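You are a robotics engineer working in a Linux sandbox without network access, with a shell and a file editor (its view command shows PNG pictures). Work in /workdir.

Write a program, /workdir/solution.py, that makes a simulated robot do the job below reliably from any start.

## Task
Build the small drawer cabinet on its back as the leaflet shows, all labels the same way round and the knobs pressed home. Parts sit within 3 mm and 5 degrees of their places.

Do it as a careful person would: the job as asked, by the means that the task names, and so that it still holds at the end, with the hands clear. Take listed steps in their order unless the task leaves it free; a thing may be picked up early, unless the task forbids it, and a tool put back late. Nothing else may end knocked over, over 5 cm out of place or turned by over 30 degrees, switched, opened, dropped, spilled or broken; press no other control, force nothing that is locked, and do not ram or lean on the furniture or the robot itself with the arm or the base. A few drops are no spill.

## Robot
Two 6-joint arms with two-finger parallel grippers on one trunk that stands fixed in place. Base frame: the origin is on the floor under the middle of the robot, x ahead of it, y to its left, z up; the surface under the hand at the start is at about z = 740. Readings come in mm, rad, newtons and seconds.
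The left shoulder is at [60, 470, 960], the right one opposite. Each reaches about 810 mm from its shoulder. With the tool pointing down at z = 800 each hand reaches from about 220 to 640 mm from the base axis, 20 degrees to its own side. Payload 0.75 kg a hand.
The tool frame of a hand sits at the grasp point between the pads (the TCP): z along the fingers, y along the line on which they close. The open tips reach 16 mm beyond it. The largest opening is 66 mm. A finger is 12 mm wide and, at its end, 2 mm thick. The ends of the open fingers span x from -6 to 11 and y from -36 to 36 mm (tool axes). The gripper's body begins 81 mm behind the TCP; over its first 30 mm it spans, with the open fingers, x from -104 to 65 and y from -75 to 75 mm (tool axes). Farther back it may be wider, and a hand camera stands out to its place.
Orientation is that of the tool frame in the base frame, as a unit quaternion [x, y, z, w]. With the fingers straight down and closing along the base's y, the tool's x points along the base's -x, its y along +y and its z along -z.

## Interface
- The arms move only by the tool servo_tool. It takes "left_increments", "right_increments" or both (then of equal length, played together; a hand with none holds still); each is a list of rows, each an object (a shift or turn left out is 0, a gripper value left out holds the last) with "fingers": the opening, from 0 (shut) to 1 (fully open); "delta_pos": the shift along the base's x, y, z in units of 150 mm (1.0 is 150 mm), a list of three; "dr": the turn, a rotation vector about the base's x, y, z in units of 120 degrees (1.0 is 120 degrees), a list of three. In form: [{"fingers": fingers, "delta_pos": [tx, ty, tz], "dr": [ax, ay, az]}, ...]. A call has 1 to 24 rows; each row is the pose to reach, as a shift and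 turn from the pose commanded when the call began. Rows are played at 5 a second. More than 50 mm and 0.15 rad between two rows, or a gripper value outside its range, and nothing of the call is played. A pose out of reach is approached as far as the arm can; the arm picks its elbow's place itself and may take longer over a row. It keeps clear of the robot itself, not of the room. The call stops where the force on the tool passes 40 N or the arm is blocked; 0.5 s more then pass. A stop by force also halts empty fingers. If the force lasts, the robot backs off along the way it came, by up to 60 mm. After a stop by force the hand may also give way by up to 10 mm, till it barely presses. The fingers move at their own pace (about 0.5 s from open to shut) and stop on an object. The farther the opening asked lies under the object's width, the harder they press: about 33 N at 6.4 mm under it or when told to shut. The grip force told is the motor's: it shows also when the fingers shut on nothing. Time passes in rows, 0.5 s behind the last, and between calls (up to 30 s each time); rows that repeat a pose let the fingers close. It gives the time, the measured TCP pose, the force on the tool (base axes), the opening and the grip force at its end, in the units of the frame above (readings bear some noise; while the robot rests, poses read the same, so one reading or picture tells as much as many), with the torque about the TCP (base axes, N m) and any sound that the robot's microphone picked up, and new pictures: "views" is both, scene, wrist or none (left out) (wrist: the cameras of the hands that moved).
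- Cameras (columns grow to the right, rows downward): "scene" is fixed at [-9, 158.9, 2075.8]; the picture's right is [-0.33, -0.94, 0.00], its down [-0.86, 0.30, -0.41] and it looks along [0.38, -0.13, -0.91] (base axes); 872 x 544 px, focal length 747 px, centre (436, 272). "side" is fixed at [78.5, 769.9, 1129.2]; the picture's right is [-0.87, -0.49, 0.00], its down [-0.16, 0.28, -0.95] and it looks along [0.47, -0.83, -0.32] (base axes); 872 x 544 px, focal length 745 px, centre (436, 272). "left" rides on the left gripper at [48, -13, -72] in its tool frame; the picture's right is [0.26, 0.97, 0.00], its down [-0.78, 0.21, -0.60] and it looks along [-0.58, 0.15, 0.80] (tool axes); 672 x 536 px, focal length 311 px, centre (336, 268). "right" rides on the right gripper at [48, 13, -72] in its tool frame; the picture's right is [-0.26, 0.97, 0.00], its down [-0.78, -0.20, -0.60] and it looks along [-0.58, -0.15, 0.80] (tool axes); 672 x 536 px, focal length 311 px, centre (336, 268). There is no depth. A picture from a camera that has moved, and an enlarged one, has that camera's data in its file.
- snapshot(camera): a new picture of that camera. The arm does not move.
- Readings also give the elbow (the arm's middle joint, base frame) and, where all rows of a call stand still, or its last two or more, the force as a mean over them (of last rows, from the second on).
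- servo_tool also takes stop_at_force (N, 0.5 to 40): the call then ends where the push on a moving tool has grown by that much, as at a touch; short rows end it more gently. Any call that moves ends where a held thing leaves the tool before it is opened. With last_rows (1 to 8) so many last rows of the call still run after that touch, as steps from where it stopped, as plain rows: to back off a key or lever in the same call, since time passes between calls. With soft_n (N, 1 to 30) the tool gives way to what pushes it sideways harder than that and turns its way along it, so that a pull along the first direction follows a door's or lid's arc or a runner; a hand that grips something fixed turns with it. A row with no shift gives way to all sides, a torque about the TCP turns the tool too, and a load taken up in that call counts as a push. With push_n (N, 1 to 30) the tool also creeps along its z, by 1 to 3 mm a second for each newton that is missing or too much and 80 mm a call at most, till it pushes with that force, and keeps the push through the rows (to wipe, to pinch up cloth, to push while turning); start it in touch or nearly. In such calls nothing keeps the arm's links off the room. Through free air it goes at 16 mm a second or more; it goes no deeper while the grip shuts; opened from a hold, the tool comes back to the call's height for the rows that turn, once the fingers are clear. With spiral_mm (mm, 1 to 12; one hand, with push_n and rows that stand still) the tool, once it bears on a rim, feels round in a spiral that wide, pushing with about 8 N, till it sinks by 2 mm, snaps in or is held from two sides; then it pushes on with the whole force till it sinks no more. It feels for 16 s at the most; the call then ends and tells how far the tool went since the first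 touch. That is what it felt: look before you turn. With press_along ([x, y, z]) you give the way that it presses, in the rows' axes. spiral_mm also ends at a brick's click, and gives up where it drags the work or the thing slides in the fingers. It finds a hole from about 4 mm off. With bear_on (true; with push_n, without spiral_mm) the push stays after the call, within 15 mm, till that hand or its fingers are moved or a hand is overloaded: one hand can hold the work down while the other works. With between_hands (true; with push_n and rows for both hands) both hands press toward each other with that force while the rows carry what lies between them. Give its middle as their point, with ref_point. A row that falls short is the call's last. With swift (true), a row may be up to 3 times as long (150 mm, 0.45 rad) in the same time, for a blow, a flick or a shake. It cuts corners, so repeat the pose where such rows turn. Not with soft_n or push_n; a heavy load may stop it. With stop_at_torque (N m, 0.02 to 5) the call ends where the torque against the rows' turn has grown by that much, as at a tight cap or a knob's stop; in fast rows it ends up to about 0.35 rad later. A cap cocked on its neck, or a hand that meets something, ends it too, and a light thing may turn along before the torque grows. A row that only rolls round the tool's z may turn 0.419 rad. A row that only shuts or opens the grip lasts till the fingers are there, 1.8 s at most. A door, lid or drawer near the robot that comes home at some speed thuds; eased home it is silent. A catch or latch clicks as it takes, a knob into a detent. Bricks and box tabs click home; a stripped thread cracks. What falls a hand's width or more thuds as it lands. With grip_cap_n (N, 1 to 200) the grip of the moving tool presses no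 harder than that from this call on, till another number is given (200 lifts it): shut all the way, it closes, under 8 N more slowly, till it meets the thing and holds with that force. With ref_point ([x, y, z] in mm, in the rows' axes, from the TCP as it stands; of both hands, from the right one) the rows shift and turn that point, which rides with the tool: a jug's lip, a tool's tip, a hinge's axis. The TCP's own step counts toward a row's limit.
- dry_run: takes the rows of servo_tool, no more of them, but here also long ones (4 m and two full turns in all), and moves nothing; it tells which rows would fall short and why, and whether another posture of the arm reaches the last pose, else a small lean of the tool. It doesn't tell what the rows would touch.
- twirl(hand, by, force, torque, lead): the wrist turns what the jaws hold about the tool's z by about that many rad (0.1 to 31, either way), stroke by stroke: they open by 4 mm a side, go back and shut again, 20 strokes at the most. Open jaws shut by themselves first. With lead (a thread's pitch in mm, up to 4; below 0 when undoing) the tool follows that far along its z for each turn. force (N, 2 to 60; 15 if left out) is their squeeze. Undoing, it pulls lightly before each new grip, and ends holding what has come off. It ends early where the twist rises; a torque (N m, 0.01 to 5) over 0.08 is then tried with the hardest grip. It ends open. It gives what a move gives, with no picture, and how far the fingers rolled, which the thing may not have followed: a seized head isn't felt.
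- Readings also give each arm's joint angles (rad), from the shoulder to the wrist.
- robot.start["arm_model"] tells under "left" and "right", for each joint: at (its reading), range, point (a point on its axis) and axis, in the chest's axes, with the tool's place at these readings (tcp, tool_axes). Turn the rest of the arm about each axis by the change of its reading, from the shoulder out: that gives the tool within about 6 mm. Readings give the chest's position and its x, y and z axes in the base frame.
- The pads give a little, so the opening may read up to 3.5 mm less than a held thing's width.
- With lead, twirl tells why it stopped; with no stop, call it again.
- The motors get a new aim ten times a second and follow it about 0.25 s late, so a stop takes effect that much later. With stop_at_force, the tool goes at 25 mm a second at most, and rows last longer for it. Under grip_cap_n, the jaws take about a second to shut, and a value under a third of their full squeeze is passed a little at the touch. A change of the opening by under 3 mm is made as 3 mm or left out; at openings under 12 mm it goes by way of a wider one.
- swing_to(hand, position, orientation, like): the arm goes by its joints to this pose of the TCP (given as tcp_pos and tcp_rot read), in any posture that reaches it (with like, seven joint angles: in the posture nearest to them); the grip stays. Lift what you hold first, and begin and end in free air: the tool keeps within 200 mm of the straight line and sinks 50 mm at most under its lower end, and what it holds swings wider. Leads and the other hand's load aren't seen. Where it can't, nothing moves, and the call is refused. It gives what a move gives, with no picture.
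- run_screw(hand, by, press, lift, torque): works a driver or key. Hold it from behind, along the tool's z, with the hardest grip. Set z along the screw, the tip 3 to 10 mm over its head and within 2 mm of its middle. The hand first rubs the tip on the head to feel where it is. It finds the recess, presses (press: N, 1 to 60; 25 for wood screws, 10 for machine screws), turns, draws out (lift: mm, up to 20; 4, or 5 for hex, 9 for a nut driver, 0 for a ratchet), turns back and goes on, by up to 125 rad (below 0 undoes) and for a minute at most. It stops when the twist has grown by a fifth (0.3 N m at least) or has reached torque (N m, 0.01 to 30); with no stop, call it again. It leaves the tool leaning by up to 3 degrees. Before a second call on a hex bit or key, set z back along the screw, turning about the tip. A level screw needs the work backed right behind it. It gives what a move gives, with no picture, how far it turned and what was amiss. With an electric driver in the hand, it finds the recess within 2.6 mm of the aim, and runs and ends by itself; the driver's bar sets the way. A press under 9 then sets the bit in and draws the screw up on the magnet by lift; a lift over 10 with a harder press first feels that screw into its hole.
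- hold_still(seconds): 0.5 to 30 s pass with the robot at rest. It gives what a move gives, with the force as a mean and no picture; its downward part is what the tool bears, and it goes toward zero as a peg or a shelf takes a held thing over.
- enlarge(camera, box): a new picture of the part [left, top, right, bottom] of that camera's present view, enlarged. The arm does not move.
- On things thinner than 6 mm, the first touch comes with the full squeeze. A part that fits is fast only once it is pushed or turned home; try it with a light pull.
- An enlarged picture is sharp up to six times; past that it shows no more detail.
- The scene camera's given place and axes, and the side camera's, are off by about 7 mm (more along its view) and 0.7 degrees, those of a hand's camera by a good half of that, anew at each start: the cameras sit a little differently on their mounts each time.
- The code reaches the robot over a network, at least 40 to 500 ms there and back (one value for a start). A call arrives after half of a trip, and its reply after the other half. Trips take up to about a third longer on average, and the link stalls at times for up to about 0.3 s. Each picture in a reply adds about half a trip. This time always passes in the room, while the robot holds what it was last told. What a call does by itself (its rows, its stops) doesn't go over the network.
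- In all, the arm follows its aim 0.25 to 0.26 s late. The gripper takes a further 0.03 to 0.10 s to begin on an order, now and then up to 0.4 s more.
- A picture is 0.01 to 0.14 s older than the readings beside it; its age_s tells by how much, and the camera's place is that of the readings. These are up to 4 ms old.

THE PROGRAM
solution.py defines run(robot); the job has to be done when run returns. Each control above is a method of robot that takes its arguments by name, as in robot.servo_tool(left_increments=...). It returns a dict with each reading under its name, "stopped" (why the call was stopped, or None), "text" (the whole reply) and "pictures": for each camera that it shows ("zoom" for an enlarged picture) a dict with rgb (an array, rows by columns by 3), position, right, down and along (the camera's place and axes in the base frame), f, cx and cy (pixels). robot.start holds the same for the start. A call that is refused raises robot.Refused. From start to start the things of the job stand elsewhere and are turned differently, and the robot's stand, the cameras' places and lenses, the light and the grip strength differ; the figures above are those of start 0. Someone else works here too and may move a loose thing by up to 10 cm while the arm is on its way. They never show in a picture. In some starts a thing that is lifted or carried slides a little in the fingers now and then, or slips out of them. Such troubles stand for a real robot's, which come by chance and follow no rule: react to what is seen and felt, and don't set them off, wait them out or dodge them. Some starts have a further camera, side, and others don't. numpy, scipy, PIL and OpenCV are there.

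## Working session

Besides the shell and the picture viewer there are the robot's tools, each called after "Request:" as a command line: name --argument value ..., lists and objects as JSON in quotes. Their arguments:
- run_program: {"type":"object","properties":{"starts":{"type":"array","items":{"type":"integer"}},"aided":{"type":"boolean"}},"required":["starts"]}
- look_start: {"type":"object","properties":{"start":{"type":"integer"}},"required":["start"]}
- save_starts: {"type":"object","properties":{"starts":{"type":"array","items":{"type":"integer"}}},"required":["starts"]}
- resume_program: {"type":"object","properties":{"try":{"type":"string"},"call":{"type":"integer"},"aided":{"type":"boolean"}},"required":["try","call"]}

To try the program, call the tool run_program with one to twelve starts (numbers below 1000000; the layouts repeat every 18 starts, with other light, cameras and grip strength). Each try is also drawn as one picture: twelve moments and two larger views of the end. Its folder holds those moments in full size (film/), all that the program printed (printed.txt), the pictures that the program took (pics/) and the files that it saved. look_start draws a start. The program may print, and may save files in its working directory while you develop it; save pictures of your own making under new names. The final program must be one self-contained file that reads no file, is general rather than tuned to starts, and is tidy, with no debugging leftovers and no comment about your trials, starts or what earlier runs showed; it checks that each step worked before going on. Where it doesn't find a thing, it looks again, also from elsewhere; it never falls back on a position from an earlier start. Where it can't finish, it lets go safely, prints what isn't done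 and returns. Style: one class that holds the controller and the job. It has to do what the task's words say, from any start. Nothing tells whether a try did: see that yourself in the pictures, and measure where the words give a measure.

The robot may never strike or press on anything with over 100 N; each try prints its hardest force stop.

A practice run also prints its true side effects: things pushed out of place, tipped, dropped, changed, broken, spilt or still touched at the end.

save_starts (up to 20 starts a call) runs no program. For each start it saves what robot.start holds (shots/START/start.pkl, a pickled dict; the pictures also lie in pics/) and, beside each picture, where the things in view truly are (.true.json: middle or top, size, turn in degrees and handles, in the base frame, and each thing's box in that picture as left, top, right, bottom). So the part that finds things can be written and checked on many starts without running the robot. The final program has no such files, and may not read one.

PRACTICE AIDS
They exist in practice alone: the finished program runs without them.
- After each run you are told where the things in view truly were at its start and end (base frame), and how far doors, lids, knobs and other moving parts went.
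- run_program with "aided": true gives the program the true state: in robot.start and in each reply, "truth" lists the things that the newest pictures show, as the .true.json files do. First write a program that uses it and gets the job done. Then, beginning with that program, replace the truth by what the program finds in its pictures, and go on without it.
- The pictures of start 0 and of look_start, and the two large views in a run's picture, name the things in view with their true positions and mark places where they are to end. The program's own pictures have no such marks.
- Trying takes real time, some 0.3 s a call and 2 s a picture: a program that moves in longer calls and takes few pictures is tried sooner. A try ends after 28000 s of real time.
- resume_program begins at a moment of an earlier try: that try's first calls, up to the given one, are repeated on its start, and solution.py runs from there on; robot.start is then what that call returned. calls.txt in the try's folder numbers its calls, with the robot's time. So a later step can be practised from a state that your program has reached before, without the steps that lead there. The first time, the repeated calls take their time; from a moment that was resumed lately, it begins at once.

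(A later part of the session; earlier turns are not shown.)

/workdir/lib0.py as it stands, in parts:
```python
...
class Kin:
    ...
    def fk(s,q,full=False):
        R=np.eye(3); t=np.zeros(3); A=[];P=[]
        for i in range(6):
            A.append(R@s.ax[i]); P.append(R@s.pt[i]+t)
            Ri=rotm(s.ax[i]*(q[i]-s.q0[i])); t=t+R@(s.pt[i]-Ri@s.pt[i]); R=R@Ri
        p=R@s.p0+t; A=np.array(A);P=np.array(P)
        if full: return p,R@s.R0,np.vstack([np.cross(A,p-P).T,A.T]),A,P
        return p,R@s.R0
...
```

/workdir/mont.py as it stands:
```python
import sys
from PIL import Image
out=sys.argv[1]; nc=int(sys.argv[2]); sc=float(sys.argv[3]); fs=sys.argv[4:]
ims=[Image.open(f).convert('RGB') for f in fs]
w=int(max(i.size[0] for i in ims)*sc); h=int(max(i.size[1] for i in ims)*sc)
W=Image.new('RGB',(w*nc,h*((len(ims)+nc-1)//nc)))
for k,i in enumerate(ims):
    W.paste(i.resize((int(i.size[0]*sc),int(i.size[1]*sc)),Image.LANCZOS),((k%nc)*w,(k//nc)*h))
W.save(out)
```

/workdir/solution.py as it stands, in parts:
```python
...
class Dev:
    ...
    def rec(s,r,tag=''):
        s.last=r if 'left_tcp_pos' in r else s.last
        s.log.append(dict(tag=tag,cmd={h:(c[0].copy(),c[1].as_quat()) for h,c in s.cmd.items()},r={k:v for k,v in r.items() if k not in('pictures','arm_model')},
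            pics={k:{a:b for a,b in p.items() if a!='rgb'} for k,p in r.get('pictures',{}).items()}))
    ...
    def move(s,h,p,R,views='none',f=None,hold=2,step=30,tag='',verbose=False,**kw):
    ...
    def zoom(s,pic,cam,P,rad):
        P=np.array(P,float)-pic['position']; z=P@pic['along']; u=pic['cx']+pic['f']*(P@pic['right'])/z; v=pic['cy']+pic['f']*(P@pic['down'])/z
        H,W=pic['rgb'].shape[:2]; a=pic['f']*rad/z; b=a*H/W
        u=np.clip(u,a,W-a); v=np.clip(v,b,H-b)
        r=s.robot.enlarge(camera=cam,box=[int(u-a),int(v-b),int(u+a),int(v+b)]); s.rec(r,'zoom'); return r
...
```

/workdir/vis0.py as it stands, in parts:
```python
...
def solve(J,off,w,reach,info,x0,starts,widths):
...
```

```bash
cd /workdir && cat > an12.py <<'EOF'
from lib0 import *
import sys,glob
np.set_printoptions(precision=1,suppress=True,linewidth=200,floatmode='fixed',sign=' ')
d=sorted(glob.glob('runs/*'))[-1]+'/'
L=pickle.load(open(d+'log.pkl','rb')); K=Kin(pickle.load(open(d+'am.pkl','rb'))['left'])
prev=None
for e in L:
    if e['tag'] not in('out','pre','up'):
        p,R=K.fk(e['q']); pc,Rc=K.fk(e['qc'])
        print('%-8s'%e['tag'],''.join('+' if v>1e-9 else '-' if v<-1e-9 else '0' for v in e['qc']-prev['qc']) if prev else '      ',' '.join('%6.1f'%v for v in (e['qc']-e['q'])*1000),'|',' '.join('%6.1f'%v for v in np.r_[p-pc,Rot.from_matrix(R@Rc.T).as_rotvec()*1000]),e['t'])
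    prev=e
print(L[0]['qc'])
EOF
python an12.py
```

```text
swing             -2.5  -38.6    4.0    1.4  -10.1   -2.0 |   -2.3    1.3  -19.1   36.9   25.5   -1.7 1.9
still    000000   -2.1  -35.3   -1.4    1.1   -3.4    0.2 |   -2.2    1.5  -18.9   33.3   22.5   -2.9 3.8
still    000000   -1.7  -33.1   -3.1    0.9   -3.5   -0.4 |   -2.3    1.9  -18.3   32.7   22.5   -1.9 7.8
in2      ---+++   -0.2  -36.8  -11.8    4.9   -0.2    1.1 |   -2.3    4.5  -23.0   42.6   24.4   -2.8 10.5
in2      +++---   -1.7   -4.4    1.4   -2.4   -8.4   -8.9 |   -1.9    0.3   -2.2    7.1   10.8    6.9 13.2
in2      ------   -6.5  -31.6  -15.0    1.5   -8.8   -8.0 |   -6.8    4.2  -21.6   45.3   32.8    0.1 16.0
in2      --+--+   -0.7  -36.9   -0.2   -4.7   -2.4    4.2 |   -2.1    0.9  -19.2   29.8   25.6   -3.6 18.7
in2      +--+--    2.2  -37.5  -10.3    1.6   -5.1    0.8 |   -2.0    5.3  -23.0   44.0   29.5    0.6 21.4
in2      -++-+-    3.6   -1.1   -5.2   -6.1    1.5   -0.6 |    0.0    1.4   -2.2    0.5    7.7    6.0 24.1
in5      ++++++    4.4   -6.2   -2.5    0.8    7.6    5.2 |    2.4    0.9   -3.7    1.9   -1.4   -0.3 27.3
in5      +++---    3.3   -5.4    0.3   -5.3   -3.7   -3.1 |    0.2    1.1   -2.8    3.9   10.1    7.5 30.7
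in5      +--++-    1.4  -36.6  -16.8    1.5    4.1   -5.7 |   -2.4    5.1  -24.3   40.7   28.7    6.8 34.0
in5      --+---   -2.5  -34.9   -3.8   -1.8    1.9   -5.3 |   -2.5    0.8  -19.2   28.6   23.9    3.4 37.2
in5      ---+-+   -4.0  -34.5  -13.4    5.5   -5.1    1.2 |   -4.6    4.5  -22.5   46.2   26.3   -7.2 40.5
in5      ----++    0.4  -33.2  -19.8   -1.4    6.2    3.2 |   -3.4    4.7  -23.4   37.7   27.5   -1.8 43.8
in14     ++--+-    2.4   -4.2  -18.1    2.2    5.6   -8.4 |   -1.0    4.3   -8.0   14.2    9.9   10.4 48.8
in14     -+--++   -3.3   -1.1  -22.3   -1.4    8.0    1.0 |   -4.3    2.8   -7.7   12.0    9.7   -3.2 54.0
in14     ---+-+   -4.0  -35.6  -13.2    3.0   -4.9    1.0 |   -4.9    4.2  -23.0   45.4   28.7   -6.2 59.1
in14     +-++--   -1.3  -37.0   -0.4    7.5   -4.7   -5.1 |   -1.0    2.4  -19.6   38.0   19.9    1.1 64.2
in14     +++-+-    4.2   -4.4   -3.1   -6.5    2.2    0.4 |    0.6    1.0   -3.1    0.7    7.9    5.9 69.2
in14     ++--++    2.3   -7.3  -10.3    0.7   -1.4    1.6 |   -0.9    3.5   -7.3   16.0   10.2    0.4 74.4
dither1  --+---   -0.2  -23.6   -4.8    1.8   -2.0   -1.7 |   -1.4    2.2  -13.9   25.6   16.7    0.8 82.6
dither1  --+---    1.4  -20.1   -4.5   -2.4    1.7    7.2 |   -0.7    1.5  -11.8   17.9   13.5   -4.7 90.8
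dither1  --+---   -0.1  -22.9   -5.4    2.2   -5.4    1.1 |   -1.8    2.9  -13.9   28.6   17.7   -2.2 99.3
dither1  --+---    0.1  -20.7   -7.4    1.2   -4.3    3.2 |   -1.9    3.1  -13.4   27.2   17.2   -3.7 107.5
dither1  --+---    0.2  -20.7   -4.7   -1.4   -3.0    3.7 |   -1.7    2.1  -12.4   22.6   16.8   -3.3 115.7
dither2  --+---    2.3  -18.4  -10.6    1.0   -5.7    3.5 |   -1.7    4.6  -13.3   29.0   18.8   -1.8 124.0
dither2  --+---    2.3  -19.6   -6.2   -1.1   -3.6    1.6 |   -1.0    3.1  -12.3   23.3   17.6    0.9 132.3
dither2  --+---    1.2  -17.3   -7.4    1.5    0.5   -1.8 |   -0.8    2.6  -11.4   20.4   13.3    2.5 140.5
dither2  --+---    1.1  -17.5   -4.3   -1.2   -2.7    3.3 |   -1.1    2.1  -10.6   19.5   14.4   -2.0 148.7
dither2  --+---   -0.9  -20.1   -6.3    1.4   -1.2   -3.1 |   -1.8    2.1  -12.6   23.0   15.7    1.5 157.0
down     -++---   -1.3  -12.6    3.5   -1.5   -5.9   -3.1 |   -1.1   -0.1   -5.6   11.0   10.6    1.7 160.7
down     -++---   -0.3  -11.8    1.2   -5.3   -5.5    3.7 |   -1.5    0.2   -5.9   10.3   12.8   -2.8 164.4
down     -++---   -2.2  -13.7    2.5   -3.2   -3.8   -4.4 |   -1.7   -0.6   -6.4   10.0   12.3    2.7 168.1
down     -++---   -2.4   -9.7   -3.6   -5.9   -2.3   -1.6 |   -2.9    0.1   -6.2    9.1   14.1    0.6 171.8
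down     -++---   -3.6  -13.0    0.5   -1.2   -4.5   -5.9 |   -2.4   -0.2   -6.8   12.7   12.3    2.2 175.5
down     -++---   -1.4   -8.0    1.3   -2.0   -7.0   -0.3 |   -1.7    0.4   -4.0    9.9    9.7   -1.1 179.1
down     -++---   -1.7  -10.4   -3.4   -6.0   -4.1    0.2 |   -2.8    0.6   -6.6   11.2   15.1   -0.4 182.8
down     -++---   -4.7   -8.3    5.1   -3.4   -7.8   -2.7 |   -2.7   -1.5   -2.9    6.7    9.8   -1.8 186.4
down     -++---   -3.3   -6.5    2.2   -0.3   -5.9   -5.5 |   -1.9   -0.4   -2.9    7.6    7.5    1.6 190.1
down     -++---    0.4   -9.9   -1.7   -6.3   -5.5    0.7 |   -1.8    0.9   -5.9   10.3   14.8    1.1 193.8
step     ++---+    1.7   -7.5   -2.8    1.2   -7.6    0.9 |   -0.6    2.6   -5.2   15.1    9.4   -0.1 195.0
step     -+++--    1.3   -7.2   -0.5    1.2  -10.5    0.5 |   -0.8    2.4   -4.4   15.3    9.7   -0.3 196.1
step     -+++--    1.3   -7.0    1.2    1.3  -12.0    0.2 |   -0.7    2.3   -3.8   15.1    9.5   -0.3 197.2
step     -+++--    1.0   -8.5    2.4    1.4  -12.6   -0.0 |   -0.6    2.1   -4.2   15.7   10.0   -0.3 198.4
step     -+++--    1.4   -8.2    4.2    2.1  -13.5   -0.3 |   -0.2    1.9   -3.5   15.1    8.8   -0.0 199.5
step     -+++--    1.3   -9.4    5.4    1.7  -12.3   -0.3 |    0.0    1.5   -3.7   14.0    8.5    0.2 200.6
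step     -+++--    1.4  -11.4    7.7    2.1  -15.3   -0.6 |    0.1    1.5   -4.1   16.4    9.9    0.2 201.8
step     -+++--    0.5  -10.1    6.6    2.6  -11.9   -1.1 |    0.0    1.0   -3.6   13.6    7.4   -0.0 202.9
step     -+++--    1.0  -10.2    7.2    2.0  -12.8   -1.0 |    0.1    1.1   -3.5   13.6    8.1    0.4 204.0
step     -+++--    1.0  -10.3    5.5    3.0  -11.5   -1.3 |    0.1    1.4   -4.1   14.6    7.7    0.4 205.2
step     -+++--    0.9   -9.2    5.8    3.1  -12.3   -1.5 |    0.1    1.4   -3.5   14.2    7.4    0.5 206.3
step     -+++--    1.0  -10.3    4.3    3.0  -12.3   -1.6 |   -0.2    1.8   -4.5   16.1    8.9    0.6 207.4
step     -+++--    1.1   -9.7    5.3    3.0  -12.4   -2.3 |    0.0    1.6   -3.9   14.9    8.3    1.4 208.6
step     -+++--    0.5   -8.7    4.8    3.7   -9.8   -2.2 |    0.1    1.2   -3.4   12.8    5.8    0.7 209.7
swing    --+-++   -0.3  -30.6   -3.0   -4.4    1.7    6.1 |   -0.8   -0.6  -14.3   21.0   24.4   -5.6 211.7
swing    ++-+--    1.2   -6.7  -11.0    2.8   -6.5   -7.6 |   -1.8    4.3   -7.5   20.5   13.8    7.3 213.7
swing    --+-++   -1.7  -31.7   -0.3   -4.5    2.2    7.4 |   -0.7   -1.7  -14.0   19.3   23.0   -8.3 215.7
swing    ++-+--    1.0   -5.1  -15.3    1.4   -4.8   -0.2 |   -2.6    4.8   -8.0   21.1   13.7    0.4 217.7
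swing    --+-++   -4.0  -32.5    0.7    0.6   -0.2    3.8 |   -0.9   -1.5  -14.1   24.4   20.7   -7.9 219.6
swing    ++-+--    1.0   -6.0  -12.8    4.5   -9.6   -9.1 |   -2.3    5.3   -7.9   24.7   15.3    7.9 221.6
[ 1.0  0.4  1.4  0.1  1.0 -0.3]
```

```bash
cd /workdir
ls shots/1 shots/1/pics; python mont.py v/a.png 4 0.5 $(for i in 1 2 4 6 7 8 10 12 13 14 15 17 26 31 46 1000; do ls shots/$i/pics/*scene.png; done)
```

```text
shots/1:
pics
start.pkl

shots/1/pics:
000_left.json
000_left.png
000_left.true.json
000_right.json
000_right.png
000_right.true.json
000_scene.json
000_scene.png
000_scene.true.json
000_side.json
000_side.png
000_side.true.json
```

View /workdir/v/a.png

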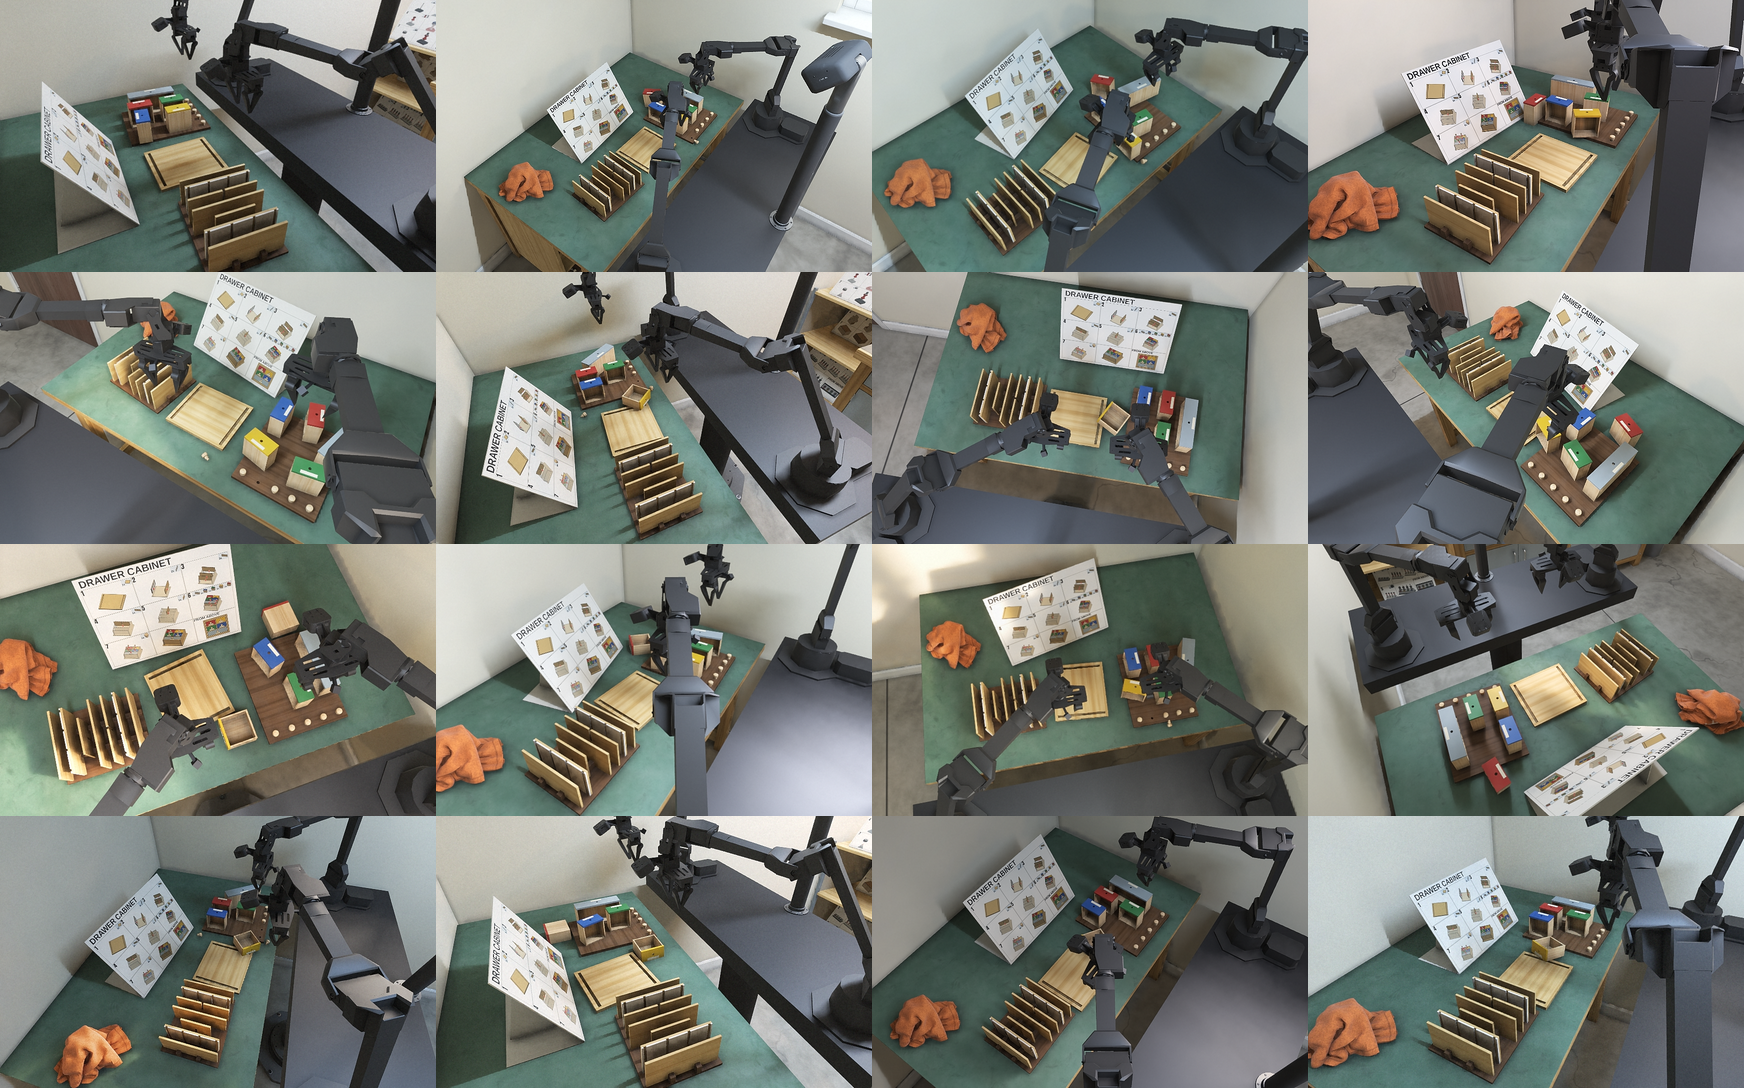

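```bash
cd /workdir && python mont.py v/a.png 2 1 $(ls runs/009_start0/pics/*zoom.png | head -4) && ls runs/009_start0/pics; python - <<'EOF'
import json
print(json.dumps(json.load(open('/workdir/shots/13/pics/000_scene.true.json')))[:1800])
EOF
```

```text
000_left.json
000_left.png
000_right.json
000_right.png
000_scene.json
000_scene.png
000_side.json
000_side.png
004_zoom.json
004_zoom.png
006_zoom.json
006_zoom.png
009_zoom.json
009_zoom.png
012_zoom.json
012_zoom.png
016_right.json
016_right.png
017_zoom.json
017_zoom.png
021_right.json
021_right.png
022_zoom.json
022_zoom.png
026_right.json
026_right.png
027_zoom.json
027_zoom.png
031_right.json
031_right.png
033_zoom.json
033_zoom.png
037_zoom.json
037_zoom.png
038_zoom.json
038_zoom.png
{"time_s": 0.0, "things": [{"name": "grooved back board", "centre": [532.0, 3.0, 746.0], "size": [222.0, 198.0, 12.0], "yaw": 8.0, "tilt": 0, "foot_top_z": [740.0, 752.0], "box": [288, 210, 470, 367]}, {"name": "housed side panel", "centre": [489.0, 348.0, 796.0], "size": [178.0, 9.0, 96.0], "yaw": -1.0, "tilt": 0, "foot_top_z": [748.0, 844.0], "box": [117, 327, 174, 463]}, {"name": "housed side panel", "centre": [486.0, 204.0, 796.0], "size": [178.0, 9.0, 96.0], "yaw": -1.0, "tilt": 0, "foot_top_z": [748.0, 844.0], "box": [222, 296, 272, 430]}, {"name": "slotted panel", "centre": [487.0, 240.0, 792.0], "size": [187.0, 6.0, 88.0], "yaw": -1.0, "tilt": 0, "foot_top_z": [748.0, 836.0], "box": [198, 302, 249, 441]}, {"name": "short upright", "centre": [488.0, 312.0, 792.0], "size": [101.0, 6.0, 88.0], "yaw": -1.0, "tilt": 0, "foot_top_z": [748.0, 836.0], "box": [152, 347, 193, 428]}, {"name": "plain panel", "centre": [490.0, 384.0, 792.0], "size": [187.0, 6.0, 88.0], "yaw": -1.0, "tilt": 0, "foot_top_z": [748.0, 836.0], "box": [94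, 334, 148, 474]}, {"name": "plain panel", "centre": [488.0, 276.0, 792.0], "size": [187.0, 6.0, 88.0], "yaw": -1.0, "tilt": 0, "foot_top_z": [748.0, 836.0], "box": [172, 310, 224, 449]}, {"name": "plain panel", "centre": [486.0, 168.0, 792.0], "size": [187.0, 6.0, 88.0], "yaw": -1.0, "tilt": 0, "foot_top_z": [748.0, 836.0], "box": [249, 287, 290, 407]}, {"name": "red drawer box", "centre": [665.0, -344.0, 763.0], "size": [87.0, 47.0, 88.0], "yaw": -88.0, "tilt": 89, "foot_top_z": [738.0, 787.0], "box": [522, 113, 599, 190]}, {"name": "yellow drawer box", "centre": [378.0, -95.0, 763.0], "size": [87.0, 47.0, 88.0], "yaw": -180.0, "tilt": 90, "foot_top_z": [740.0, 787.0], "box": [436, 331, 515, 412]}, {"name": "green drawer box", "centre": [424.0, 
```

View /workdir/v/a.png

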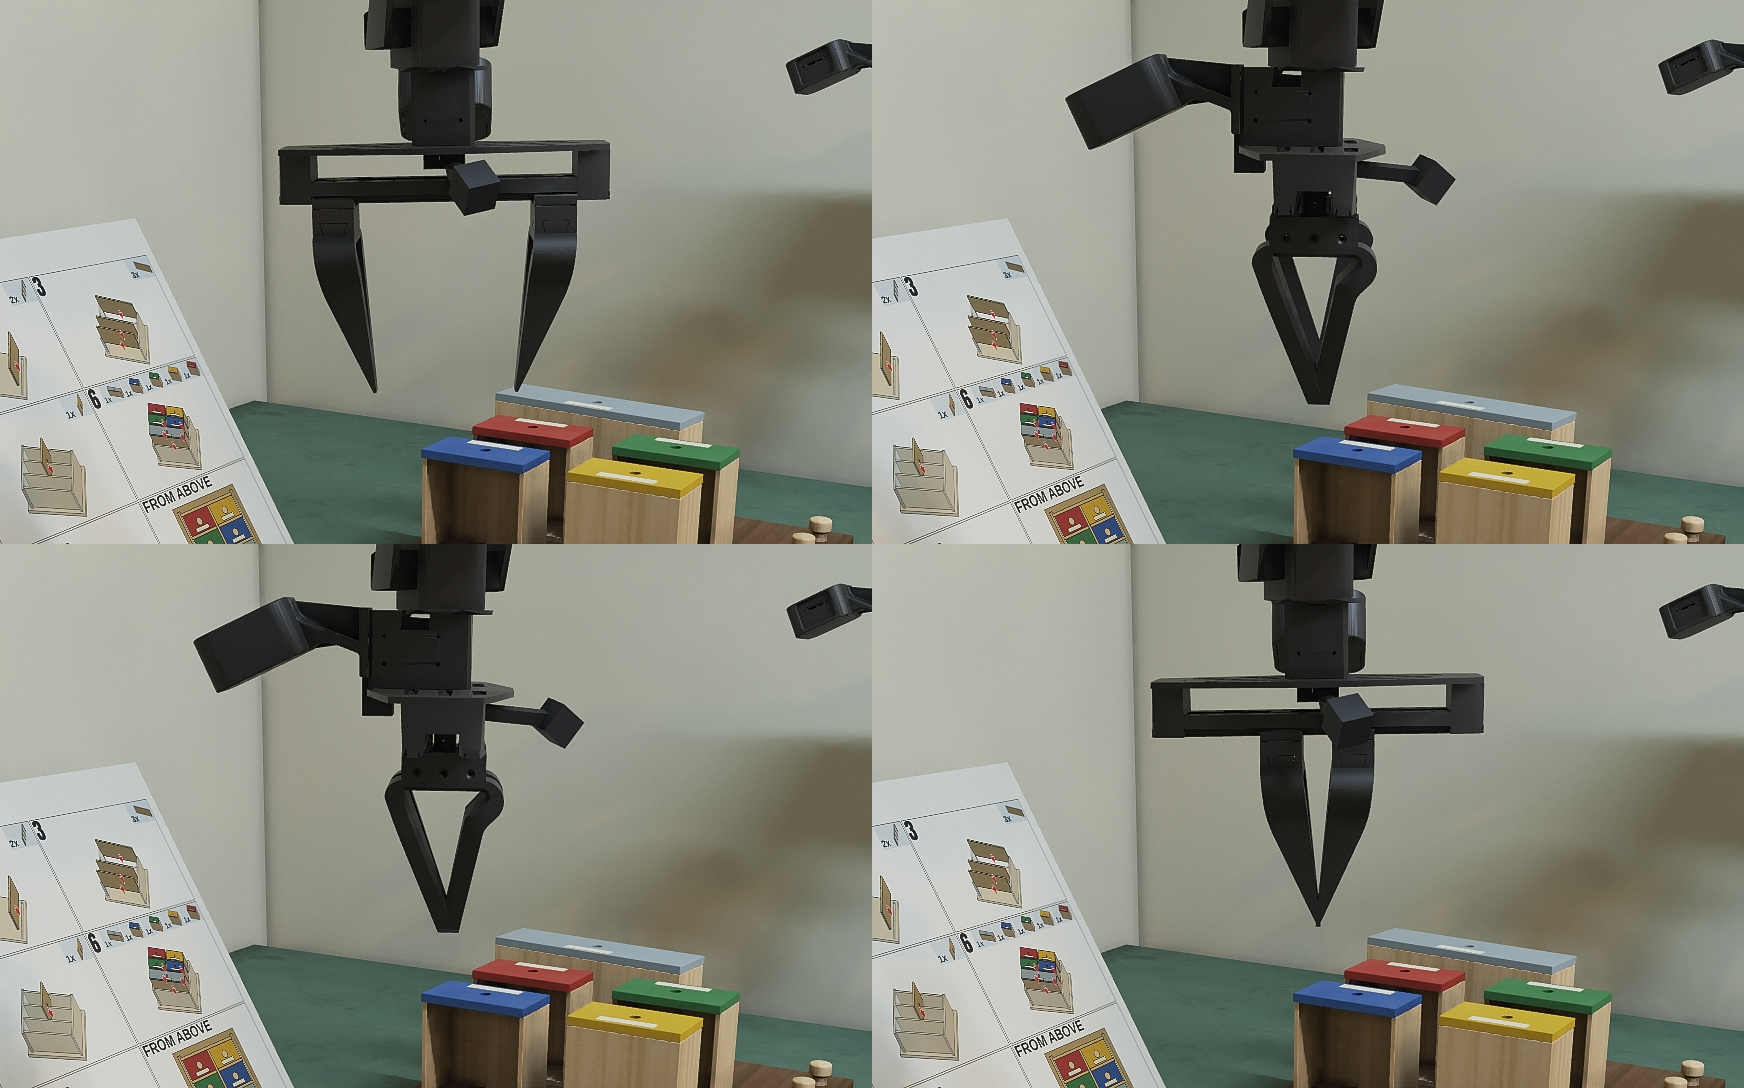

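```bash
mkdir -p /workdir/p && cd /workdir && cat > p/a_geom.py <<'EOF'
"""Builds the small drawer cabinet on its back with two arms and their hand cameras.

Lengths are in mm. A pose is a 4 x 4 matrix, and a box is the matrix that maps the cube
[-1, 1]^3 onto it. Most helpers take whole stacks of them.
"""
from types import SimpleNamespace as Record

import cv2
import numpy as np
from scipy.optimize import least_squares, linear_sum_assignment
from scipy.spatial.transform import Rotation

X, Y, Z = np.eye(3)
CUBE = np.array([(x, y, z) for x in (-1, 1) for y in (-1, 1) for z in (-1, 1)], float)


# ---------------------------------------------------------------------------- geometry

def pose(axes=np.eye(3), place=np.zeros(3)):
    T = np.zeros(np.broadcast_shapes(np.shape(axes)[:-2], np.shape(place)[:-1]) + (4, 4))
    T[..., :3, :3], T[..., :3, 3], T[..., 3, 3] = axes, place, 1
    return T


def spin(vector):
    vector = np.asarray(vector, float)
    return Rotation.from_rotvec(vector.reshape(-1, 3)).as_matrix().reshape(vector.shape + (3,))


def unspin(axes):
    return Rotation.from_matrix(axes.reshape(-1, 3, 3)).as_rotvec().reshape(axes.shape[:-1])


def shift(x=0, y=0, z=0):
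    return pose(place=np.stack(np.broadcast_arrays(x, y, z), -1))


def turn(axis, degrees):
    return pose(spin(np.radians(degrees)[..., None] * axis))


def flat(x, y, z, degrees):
    return shift(x, y, z) @ turn(Z, degrees)


def twist(six):
    return pose(spin(six[..., 3:]), six[..., :3])


def untwist(T):
    return np.concatenate([T[..., :3, 3], unspin(T[..., :3, :3])], -1)


def inv(T):
    back = np.swapaxes(T[..., :3, :3], -1, -2)
    return pose(back, -(back @ T[..., :3, 3:])[..., 0])


def apply(T, points):
    return np.asarray(points, float) @ np.swapaxes(T[..., :3, :3], -1, -2) + T[..., None, :3, 3]


def at(T):
    return T[..., :3, 3]


def heading(vector):
    return np.degrees(np.arctan2(vector[..., 1], vector[..., 0]))


def wrap(degrees, period=360):
    return (degrees + period / 2) % period - period / 2


def norm(vector):
    return np.linalg.norm(vector, axis=-1)


def grid(*ranges):
    return [a.ravel() for a in np.meshgrid(*ranges, indexing="ij")]


def between(A, B, share):
    """The poses at these shares of the straight way from A to B."""
    share = np.asarray(share, float)[..., None]
    return pose(A[:3, :3] @ spin(share * unspin(A[:3, :3].T @ B[:3, :3])), at(A) + share * (at(B) - at(A)))


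def boxes(*spans):
    """Boxes from rows of x0, x1, y0, y1, z0, z1."""
    spans = np.reshape(spans, (-1, 3, 2)).astype(float)
    return pose(np.eye(3) * np.ptp(spans, axis=2)[:, None] / 2, spans.mean(2))


def grown(some, margin):
    some = some.copy()
    some[..., :3, :3] *= 1 + margin / np.linalg.norm(some[..., :3, :3], axis=-2, keepdims=True)
    return some


def gap(movers, others, far=40.0):
    """For each stack of boxes in movers, its least distance from the others (separating axes)."""
    out = np.full(len(movers), far)
    a, b = np.linalg.norm(movers[..., :3, :3], axis=-2), np.linalg.norm(others[:, :3, :3], axis=-2)
    axes = others[:, :3, :3] / b[:, None]
    offsets = np.einsum("pnmi,mij->pnmj", at(movers)[:, :, None] - at(others), axes, optimize=True)
    p, n, m = np.nonzero(norm(np.maximum(abs(offsets) - b, 0)) - norm(a)[..., None] < far)
    a, b, t = a[p, n], b[m], offsets[p, n, m]
    R = np.swapaxes(axes[m], 1, 2) @ (movers[p, n, :3, :3] / a[:, None])
    S, i, j = abs(R), [1, 2, 0], [2, 0, 1]
    faces = abs(t) - b - (S * a[:, None]).sum(2)
    own_faces = abs((R * t[..., None]).sum(1)) - a - (S * b[..., None]).sum(1)
    crossed = (abs(t[:, j, None] * R[:, i] - t[:, i, None] * R[:, j]) - 0.05
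               - b[:, i, None] * S[:, j] - b[:, j, None] * S[:, i]
               - a[:, None, i] * S[..., j] - a[:, None, j] * S[..., i]) / np.sqrt(np.maximum(1 - R * R, 1e-6))
    np.minimum.at(out, p, np.hstack([faces, own_faces, crossed.reshape(-1, 9)]).max(1))
    return out


def hidden(eye, points, screens):
    """Which points lie in or behind any of the boxes, seen from the eye."""
    back = np.linalg.inv(screens)
    origin = apply(back, eye[None]).astype(np.float32)
    rays = ((points - eye) @ np.swapaxes(back[:, :3, :3], 1, 2) + 1e-9).astype(np.float32)
    middle, half = -origin / rays, 1 / abs(rays)
    enter, leave = (middle - half).max(2), (middle + half).min(2)
    return ((enter < leave) & (enter > 0) & (enter < 1)).any(0)


EOF
cat > p/b_kit.py <<'EOF'
# ---------------------------------------------------------------------------- the kit
# A part's frame has its origin in the middle of its underside and x along its length.

TABLE = 740.0
BOARD_TOP, GROOVE_FLOOR, CARCASS_TOP = 12.0, 4.0, 100.0
GROOVE_X, HOUSINGS = 95.5, (-81.0, -27.0, 27.0, 81.0)
RACK_FLOOR, RACK_SLOTS = 8.0, 36.0 * np.arange(-3, 4)
TRAY_TOP = 12.0
NO_SIDE = np.zeros(3)


def outline(x0, x1, y0, y1, z, bright=1):
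    """The edges of a level rectangle, each with the side on which the picture is brighter."""
    return [((x0, y0, z), (x1, y0, z), bright * Y), ((x0, y1, z), (x1, y1, z), -bright * Y),
            ((x0, y0, z), (x0, y1, z), bright * X), ((x1, y0, z), (x1, y1, z), -bright * X)]


def posts(xs, ys, z0, z1):
    return [((x, y, z0), (x, y, z1), NO_SIDE) for x in xs for y in ys]


def make_shape(kind, size, edges, solid=None, step=3.0):
    """A part's hull, the boxes that hide things, and points along the edges that show."""
    hull = boxes((-size[0] / 2, size[0] / 2, -size[1] / 2, size[1] / 2, 0, size[2]))
    rows = []
    for a, b, bright in edges:
        a, b = np.array(a, float), np.array(b, float)
        count = max(1, int(norm(b - a) / step))
        rows += [(a + (b - a) * (k + 0.5) / count, (b - a) / norm(b - a), bright) for k in range(count)]
    points, along, bright = np.swapaxes(rows, 0, 1)
    return Record(kind=kind, size=np.array(size, float), hull=hull, points=points, along=along, bright=bright,
                  solid=grown(hull if solid is None else boxes(*solid), -0.12))


def board_shape():
    edges = outline(-111, 111, -99, 99, BOARD_TOP)
    for x in (-GROOVE_X, GROOVE_X):
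        edges += outline(x - 4.8, x + 4.8, -89.3, 89.3, BOARD_TOP, -1)
    return make_shape("board", (222, 198, BOARD_TOP), edges, step=4.0)


def side_shape():
    """The housings face +y."""
    ends = [-89] + [x + d for x in HOUSINGS for d in (-3.3, 3.3)] + [89]
    front, _, *short = outline(-89, 89, -4.5, 4.5, 96)
    edges = [front] + short + posts((-89, 89), (-4.5, 4.5), 0, 96) + outline(-89, 89, -4.5, 4.5, 0, 0)[:2]
    solid = [(-89, 89, -4.5, 1.5, 0, 96)]
    for x0, x1 in zip(ends[::2], ends[1::2]):
        solid.append((x0, x1, -4.5, 4.5, 0, 96))
        edges.append(((x0, 4.5, 96), (x1, 4.5, 96), -Y))
    for x in HOUSINGS:
        back, _, *cheeks = outline(x - 3.3, x + 3.3, 1.5, 4.5, 96, -1)
        edges += [back] + cheeks + posts((x - 3.3, x + 3.3), (4.5,), 0, 96)
    return make_shape("side", (178, 9, 96), edges, solid)


def panel_shape(kind, length, slot=None):
    a = length / 2
    edges = posts((-a, a), (-3, 3), 0, 88) + outline(-a, a, -3, 3, 0, 0)[:2]
    if slot is None:
        return make_shape(kind, (length, 6, 88), edges + outline(-a, a, -3, 3, 88))
    edges += posts((-3.3, 3.3), (-3, 3), *slot) + outline(-3.3, 3.3, -3, 3, 44, 0)[:2]
    for x0, x1 in [(-a, -3.3), (3.3, a)] if slot[1] == 88 else [(-a, a)]:
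        edges += outline(x0, x1, -3, 3, 88)
    solid = [(-a, -3.3, -3, 3, 0, 88), (3.3, a, -3, 3, 0, 88), (-a, a, -3, 3, 44 - slot[0], 88 - slot[0])]
    return make_shape(kind, (length, 6, 88), edges, solid)


BOARD, SIDE = board_shape(), side_shape()
PLAIN = panel_shape("plain panel", 187)
SLOTTED = panel_shape("slotted panel", 187, (44, 88))
UPRIGHT = panel_shape("upright", 101, (0, 44))


# ---------------------------------------------------------------------------- the robot

JOINTS = [0, 1, 3, 4, 5, 6]
FRICTION = np.array([2.0, 11.0, 6.0, 3.0, 4.0, 3.0]) * 1e-3  # half of each joint's dead band, rad
SAG = np.array([0.0, -19.0, -5.0, 0.0, -2.0, 0.0]) * 1e-3
TIP, FULL_OPENING = 16.0, 66.0
PALM = boxes((-19, 21, -76, 76, -96, -70), (-36, 34, -76, 76, -99, -93), (-39, 26, -23, 23, -132, -86),
             (-114, -39, -23, 23, -139, -92), (20, 68, -28, 28, -95, -68), (-36, 36, -36, 36, -215, -130))
# A finger in slices: x0, x1, how far its inner and outer faces stand from the opening, z0, z1.
FINGER = np.array([(-5, 10, 0, 4.5, 10, 16), (-7, 12, 0.5, 7.5, 4, 10), (-10, 14, 1, 11, -4, 4),
                   (-13, 18, 2, 16, -14, -4), (-19, 23, 3, 21, -28, -14), (-26, 31, 4, 27, -70, -28)])
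ROBOT_BODY = boxes((-200, 180, -640, 640, 700, 835), (-60, 150, 380, 560, 835, 1000),
                   (-60, 150, -560, -380, 835, 1000), (-200, 80, -120, 120, 835, 1700))

# Rounds of an edge fit: search width (px), number of guesses, their spread, shrinking tolerances (px).
FINE = [(4, 1, 0.0, (2, 1.5, 1.5)), (4, 1, 0.0, (1.5, 1.5))]
NEAR = [(12, 40, 0.7, (5, 4, 3, 2, 2))] + FINE
WIDE = [(40, 150, 1.0, (12, 8, 6, 4, 3, 3)), (10, 30, 0.2, (4, 3, 2, 2))] + FINE


def freedom(mm, rad, up=None, tilt=None):
    """How far a pose may be off: three shifts and three turns in its own axes."""
    tilt = rad if tilt is None else tilt
    return np.array([mm, mm, mm if up is None else up, tilt, tilt, rad], float)


class Setback(Exception):
    """A step did not work out."""


EOF
cat > p/c_arm.py <<'EOF'
class CabinetBuilder:
    """The controller of both arms, and the job."""

    def __init__(self, robot):
        self.robot = robot
        self.random = np.random.default_rng(0)
        self.left, self.right = self.arms = [self.make_arm(name) for name in ("left", "right")]
        self.things = []
        self.room = np.concatenate([ROBOT_BODY, boxes((180, 1000, -900, 900, 700, TABLE))])
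        self.unexplored = boxes((180, 1000, -900, 900, TABLE, TABLE + 125), (580, 1000, -900, 900, TABLE, 1100))
        self.board = None
        self.sightings = []
        self.read(robot.start)
        for arm in self.arms:
            arm.aim = arm.q
            arm.sent = arm.q + arm.sag
            arm.told_mount = inv(self.forward(arm, arm.q)) @ self.camera_pose(robot.start["pictures"][arm.name])
            arm.mount = arm.told_mount

    # ------------------------------------------------------------------------ frames

    @staticmethod
    def node(local, parent=None, **more):
        return Record(local=local, parent=parent, **more)

    def world(self, node):
        return node.local if node.parent is None else self.world(node.parent) @ node.local

    def attach(self, node, parent):
        T = self.world(node)
        node.local, node.parent = T if parent is None else inv(self.world(parent)) @ T, parent

    def rides_on(self, node, carrier):
        return node is not None and (node is carrier or self.rides_on(node.parent, carrier))

    def add_thing(self, name, shape, T):
        self.things.append(self.node(T, name=name, shape=shape, placed=False))
        return self.things[-1]

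    # ------------------------------------------------------------------------ kinematics
    # Joint angles q are the true ones: the motors' readings plus the calibrated offsets.

    def make_arm(self, name):
        model, chest = self.robot.start["arm_model"][name], np.array(self.robot.start["chest position"])
        angles, axes, points, limits = (np.array(model[k], float)[JOINTS] for k in ("at", "axis", "point", "range"))
        arm = Record(name=name, axes=axes / norm(axes)[:, None], points=points + chest, limits=limits,
                     offsets=np.zeros(6), base=np.eye(4), tool=self.node(np.eye(4)), held=None,
                     sag=SAG.copy(), slack=np.zeros(6), in_step=False, fingers=FULL_OPENING)
        links = self.links(arm, -angles)
        arm.zero = links[5] @ pose(spin(unspin(np.transpose(model["tool_axes"]))), model["tcp"] + chest)
        arm.axes = np.array([L[:3, :3] @ a for L, a in zip(links, arm.axes)])
        arm.points = np.array([apply(L, p)[0] for L, p in zip(links, arm.points)])
        arm.shoulder = arm.points[1]
        arm.limbs = pose(place=arm.shoulder) @ boxes((-35, 45, -45, 45, 0, 320), (25, 95, -40, 40, 270, 610))
        return arm

    @staticmethod
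    def links(arm, q):
        T, links = np.eye(4), []
        for k in range(6):
            axes = spin(q[..., k, None] * arm.axes[k])
            T = T @ pose(axes, arm.points[k] - axes @ arm.points[k])
            links.append(T)
        return links

    def forward(self, arm, q):
        return self.links(arm, q)[5] @ arm.zero

    def inverse(self, arm, T):
        """The angles for a pose, elbow up and wrist bent down."""
        motion = T @ inv(arm.zero)
        upper, fore = arm.points[2] - arm.shoulder, arm.points[4] - arm.points[2]
        wrist = apply(motion, arm.points[4])[..., 0, :] - arm.shoulder
        a, b, lean = norm(upper), norm(fore), np.arctan2(upper[0], upper[2])
        bend = np.arccos(np.clip((norm(wrist) ** 2 - a * a - b * b) / (2 * a * b), -1, 1))
        q = np.zeros(T.shape[:-2] + (6,))
        q[..., 0] = arm.axes[0, 2] * np.arctan2(wrist[..., 1], wrist[..., 0])
        q[..., 1] = (np.arctan2(norm(wrist[..., :2]), wrist[..., 2]) - lean
                     - np.arctan2(b * np.sin(bend), a + b * np.cos(bend)))
        q[..., 2] = bend + lean - np.arctan2(fore[0], fore[2])
        basis = np.column_stack([arm.axes[3], arm.axes[4], np.cross(arm.axes[3], arm.axes[4])])
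        M = basis.T @ (inv(self.links(arm, q)[2]) @ motion)[..., :3, :3] @ basis
        q[..., 3] = np.arctan2(M[..., 1, 0], -M[..., 2, 0])
        q[..., 4] = np.arctan2(np.hypot(M[..., 1, 0], M[..., 2, 0]), M[..., 0, 0])
        q[..., 5] = np.arctan2(M[..., 0, 1], M[..., 0, 2]) * np.sign(arm.axes[3] @ arm.axes[5])
        return q

    def angles(self, arm, T):
        return self.inverse(arm, inv(arm.base) @ T)

    def tool_at(self, arm, q):
        return arm.base @ self.forward(arm, q)

    @staticmethod
    def ease(arm, q):
        """Above 0 where the arm can take up these angles; 1 where it has plenty of room."""
        q = q - arm.offsets
        low, high = arm.limits[:, 0] + 0.07, arm.limits[:, 1] - 0.07
        low[[0, 2, 3, 4]], high[[0, 2, 3]] = (-1.0, 0.52, -2.0, 0.2), (1.9, 2.6, 2.0)
        return np.minimum((np.minimum(q - low, high - q) / (0.3, 0.3, 0.5, 0.3, 0.3, 0.3)).min(-1), 1)

    def other(self, arm):
        return self.left if arm is self.right else self.right

    # ------------------------------------------------------------------------ keeping clear

    @staticmethod
    def hand_boxes(opening):
        finger = FINGER + np.array([0, 0, 1, 1, 0, 0]) * opening / 2
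        return np.concatenate([boxes(*finger, *finger * (1, 1, -1, -1, 1, 1)), PALM])

    def arm_boxes(self, arm, q, opening=None, load=None):
        links = self.links(arm, q)
        hand = self.hand_boxes(arm.opening if opening is None else opening)
        hand = hand if load is None else np.concatenate([hand, load])
        limbs = np.stack([links[1] @ arm.limbs[0], links[3] @ arm.limbs[1]], -3)
        return arm.base @ np.concatenate([(links[5] @ arm.zero)[..., None, :, :] @ hand, limbs], -3)

    def obstacles(self, arm=None, skip=()):
        some = [self.room, self.unexplored]
        some += [self.world(t) @ t.shape.hull for t in self.things
                 if not any(t is s for s in skip) and not (arm and t is arm.held)]
        if arm:
            some.append(self.arm_boxes(self.other(arm), self.other(arm).q))
        return np.concatenate(some)

    def clearance(self, arm, qs):
        load = arm.held.local @ arm.held.shape.hull if arm.held else None
        return gap(self.arm_boxes(arm, qs, load=load), self.obstacles(arm))

    # ------------------------------------------------------------------------ moving

    def read(self, reply):
        for arm in self.arms:
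            told = pose(Rotation.from_quat(reply[arm.name + "_tcp_rot"]).as_matrix(), reply[arm.name + "_tcp_pos"])
            arm.q = self.inverse(arm, told) + arm.offsets
            arm.tool.local = self.tool_at(arm, arm.q)
            arm.opening = reply[arm.name + "_opening"]
        return reply

    def resync(self, arm):
        """Rows count from the commanded pose, which a stop changes; a swing sets it anew."""
        sent = arm.q - arm.offsets + arm.sag
        T = self.forward(arm, sent)
        try:
            self.read(self.robot.swing_to(hand=arm.name, position=at(T).tolist(),
                                          orientation=Rotation.from_matrix(T[:3, :3]).as_quat().tolist(),
                                          like=np.insert(sent, 2, 0).tolist()))
        except self.robot.Refused:
            return
        arm.sent, arm.aim, arm.in_step = sent, arm.q, True

    def play(self, arm, path, fingers=None, **options):
        """Runs through these joint angles, a row each, leading each joint by its sag and friction."""
        rows = []
        before = self.forward(arm, arm.sent)
        for q in path:
            arm.slack = np.clip(arm.slack + (q - arm.aim) / 0.001, -1, 1)
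            arm.aim = q
            sent = q - arm.offsets + arm.sag + FRICTION * arm.slack
            step = untwist(inv(before) @ self.forward(arm, sent))
            if norm(step[:3]) > 47 or norm(step[3:]) > 0.14:
                rows.append(((rows[-1] if rows else arm.sent) + sent) / 2)
            rows.append(sent)
            before = self.forward(arm, sent)
        if fingers is not None:
            arm.fingers = float(np.clip(fingers, 0, FULL_OPENING))
        for chunk in np.array_split(np.array(rows), -(-len(rows) // 24)):
            origin, poses = self.forward(arm, arm.sent), self.forward(arm, chunk)
            shifts, turns = (at(poses) - at(origin)) / 150, unspin(poses[:, :3, :3] @ origin[:3, :3].T) / np.radians(120)
            increments = [dict(delta_pos=s.tolist(), dr=t.tolist(), fingers=arm.fingers / FULL_OPENING)
                          for s, t in zip(shifts, turns)]
            reply = self.read(self.robot.servo_tool(**{arm.name + "_increments": increments}, **options))
            arm.sent = chunk[-1]
            if reply["stopped"]:
                arm.sent, arm.aim, arm.slack, arm.in_step = arm.q - arm.offsets + arm.sag, arm.q, np.zeros(6), False
                raise Setback(f"the {arm.name} arm was stopped: {reply['stopped']}")
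        return reply

    @staticmethod
    def learn_sag(arm):
        """In free air, what the joints lag by beyond their friction is sag."""
        arm.sag = np.clip(arm.sent + arm.offsets - arm.q - FRICTION * arm.slack, SAG - 0.05, SAG + 0.05)
        arm.aim = arm.q

    def joint_steps(self, arm, corners, stride=32.0):
        path = []
        for a, b in zip(corners, corners[1:]):
            poses = self.forward(arm, np.linspace(a, b, 13))
            steps = untwist(inv(poses[:-1]) @ poses[1:])
            count = int(12 * max(norm(steps[:, :3]).max() / stride, norm(steps[:, 3:]).max() * 280 / stride)) + 1
            path += list(np.linspace(a, b, count + 1)[1:])
        return np.array(path)

    def raised(self, arm, q, height):
        T = self.tool_at(arm, q)
        inward = (arm.shoulder - at(T)) * (1, 1, 0)
        options = self.angles(arm, pose(place=height * (Z + np.outer((0.2, 0.6, 1.2), inward / norm(inward)))) @ T)
        return next((o for o in options if self.ease(arm, o) > 0), q)

    def route(self, arm, goal):
        """A clear way through joint space, or None."""
        ends = self.clearance(arm, np.array([arm.q, goal]))
        for attempt in range(40):
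            height = (0, 25, 60, 110, 170)[attempt % 5]
            corners = [arm.q, self.raised(arm, arm.q, height), self.raised(arm, goal, height), goal]
            if attempt >= 5:
                via = (corners[1] + corners[2]) / 2 + self.random.normal(size=6) * (0.3, 0.25, 0.3, 0.2, 0.2, 0.5)
                if self.ease(arm, via) <= 0:
                    continue
                corners.insert(2, via)
            corners = corners if height else corners[:1] + corners[2:-2] + corners[-1:]
            dense = self.joint_steps(arm, corners, 12.0)
            rows = np.arange(len(dense))
            need = np.minimum(np.minimum(ends[0] - 1 + rows, ends[1] - 1 + rows[::-1]), 18)
            if (self.clearance(arm, dense) >= need).all():
                return self.joint_steps(arm, corners)
        return None

    def travel(self, arm, goal):
        """Goes to these joint angles through free air."""
        if not arm.in_step:
            self.resync(arm)
        path = self.route(arm, goal)
        if path is None and not self.other(arm).held and self.park(self.other(arm)):
            path = self.route(arm, goal)
        if path is None:
            raise Setback(f"no clear way for the {arm.name} arm")
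        path = list(path)
        if arm.held and len(path) > 2:
            path = [(2 * arm.q + path[0]) / 3] + path[:-1] + [(path[-2] + 2 * goal) / 3, goal]
        self.play(arm, path)
        self.learn_sag(arm)

    def rest_angles(self, arm):
        return self.angles(arm, flat(300, arm.shoulder[1] * 0.85, 1010, 0) @ turn(Y, 180))

    def park(self, arm):
        """Takes the arm to its own side, high above the table. Tells whether it had to move."""
        goal = self.rest_angles(arm)
        path = self.route(arm, goal) if abs(goal - arm.q).max() > 0.1 else None
        if path is not None:
            self.play(arm, path)
            self.learn_sag(arm)
        return path is not None

    def glide(self, arm, T, stride=8.0, free=True, **options):
        """Moves the tool along a straight line. In touch with something, give free=False."""
        start = self.tool_at(arm, arm.aim)
        step = untwist(inv(start) @ T)
        count = int(max(norm(step[:3]), 200 * norm(step[3:])) / stride) + 1
        path = self.angles(arm, between(start, T, np.arange(1, count + 1) / count))
        if self.ease(arm, path).min() < -0.15:
            raise Setback(f"out of the {arm.name} arm's reach")
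        reply = self.play(arm, path, **options)
        if free:
            self.learn_sag(arm)
        return reply

    def settle(self, arm, T, points=np.zeros((1, 3)), tolerance=0.7, height=1.5):
        """Corrects the tool's pose until these points of its frame are where T puts them."""
        for _ in range(7):
            error = apply(arm.tool.local, points) - apply(T, points)
            if norm(error[:, :2]).max() < tolerance and abs(error[:, 2]).max() < height:
                return
            self.glide(arm, T)

    def set_fingers(self, arm, opening, **options):
        return self.play(arm, [arm.aim] * 3, fingers=opening, **options)

EOF
cat > p/d_see.py <<'EOF'
    # ------------------------------------------------------------------------ pictures

    @staticmethod
    def camera_pose(picture):
        axes = np.column_stack([picture["right"], picture["down"], picture["along"]])
        return pose(spin(unspin(axes)), picture["position"])

    @staticmethod
    def lens(picture):
        return np.array([[picture["f"], 0, picture["cx"] - 0.5], [0, picture["f"], picture["cy"] - 0.5], [0, 0, 1]])

    @staticmethod
    def project(lens, camera, points):
        rays = apply(inv(camera), points) @ lens.T
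        return rays[..., :2] / np.maximum(rays[..., 2:], 1.0)

    def shoot(self, arm, points=None):
        """A view from the arm's camera, enlarged around these points if any are given."""
        picture = self.robot.start["pictures"][arm.name] if arm.lens is None else None
        if picture:
            arm.lens, arm.frame = self.lens(picture), np.array(picture["rgb"].shape[1::-1])
        share = 1.0
        if points is not None:
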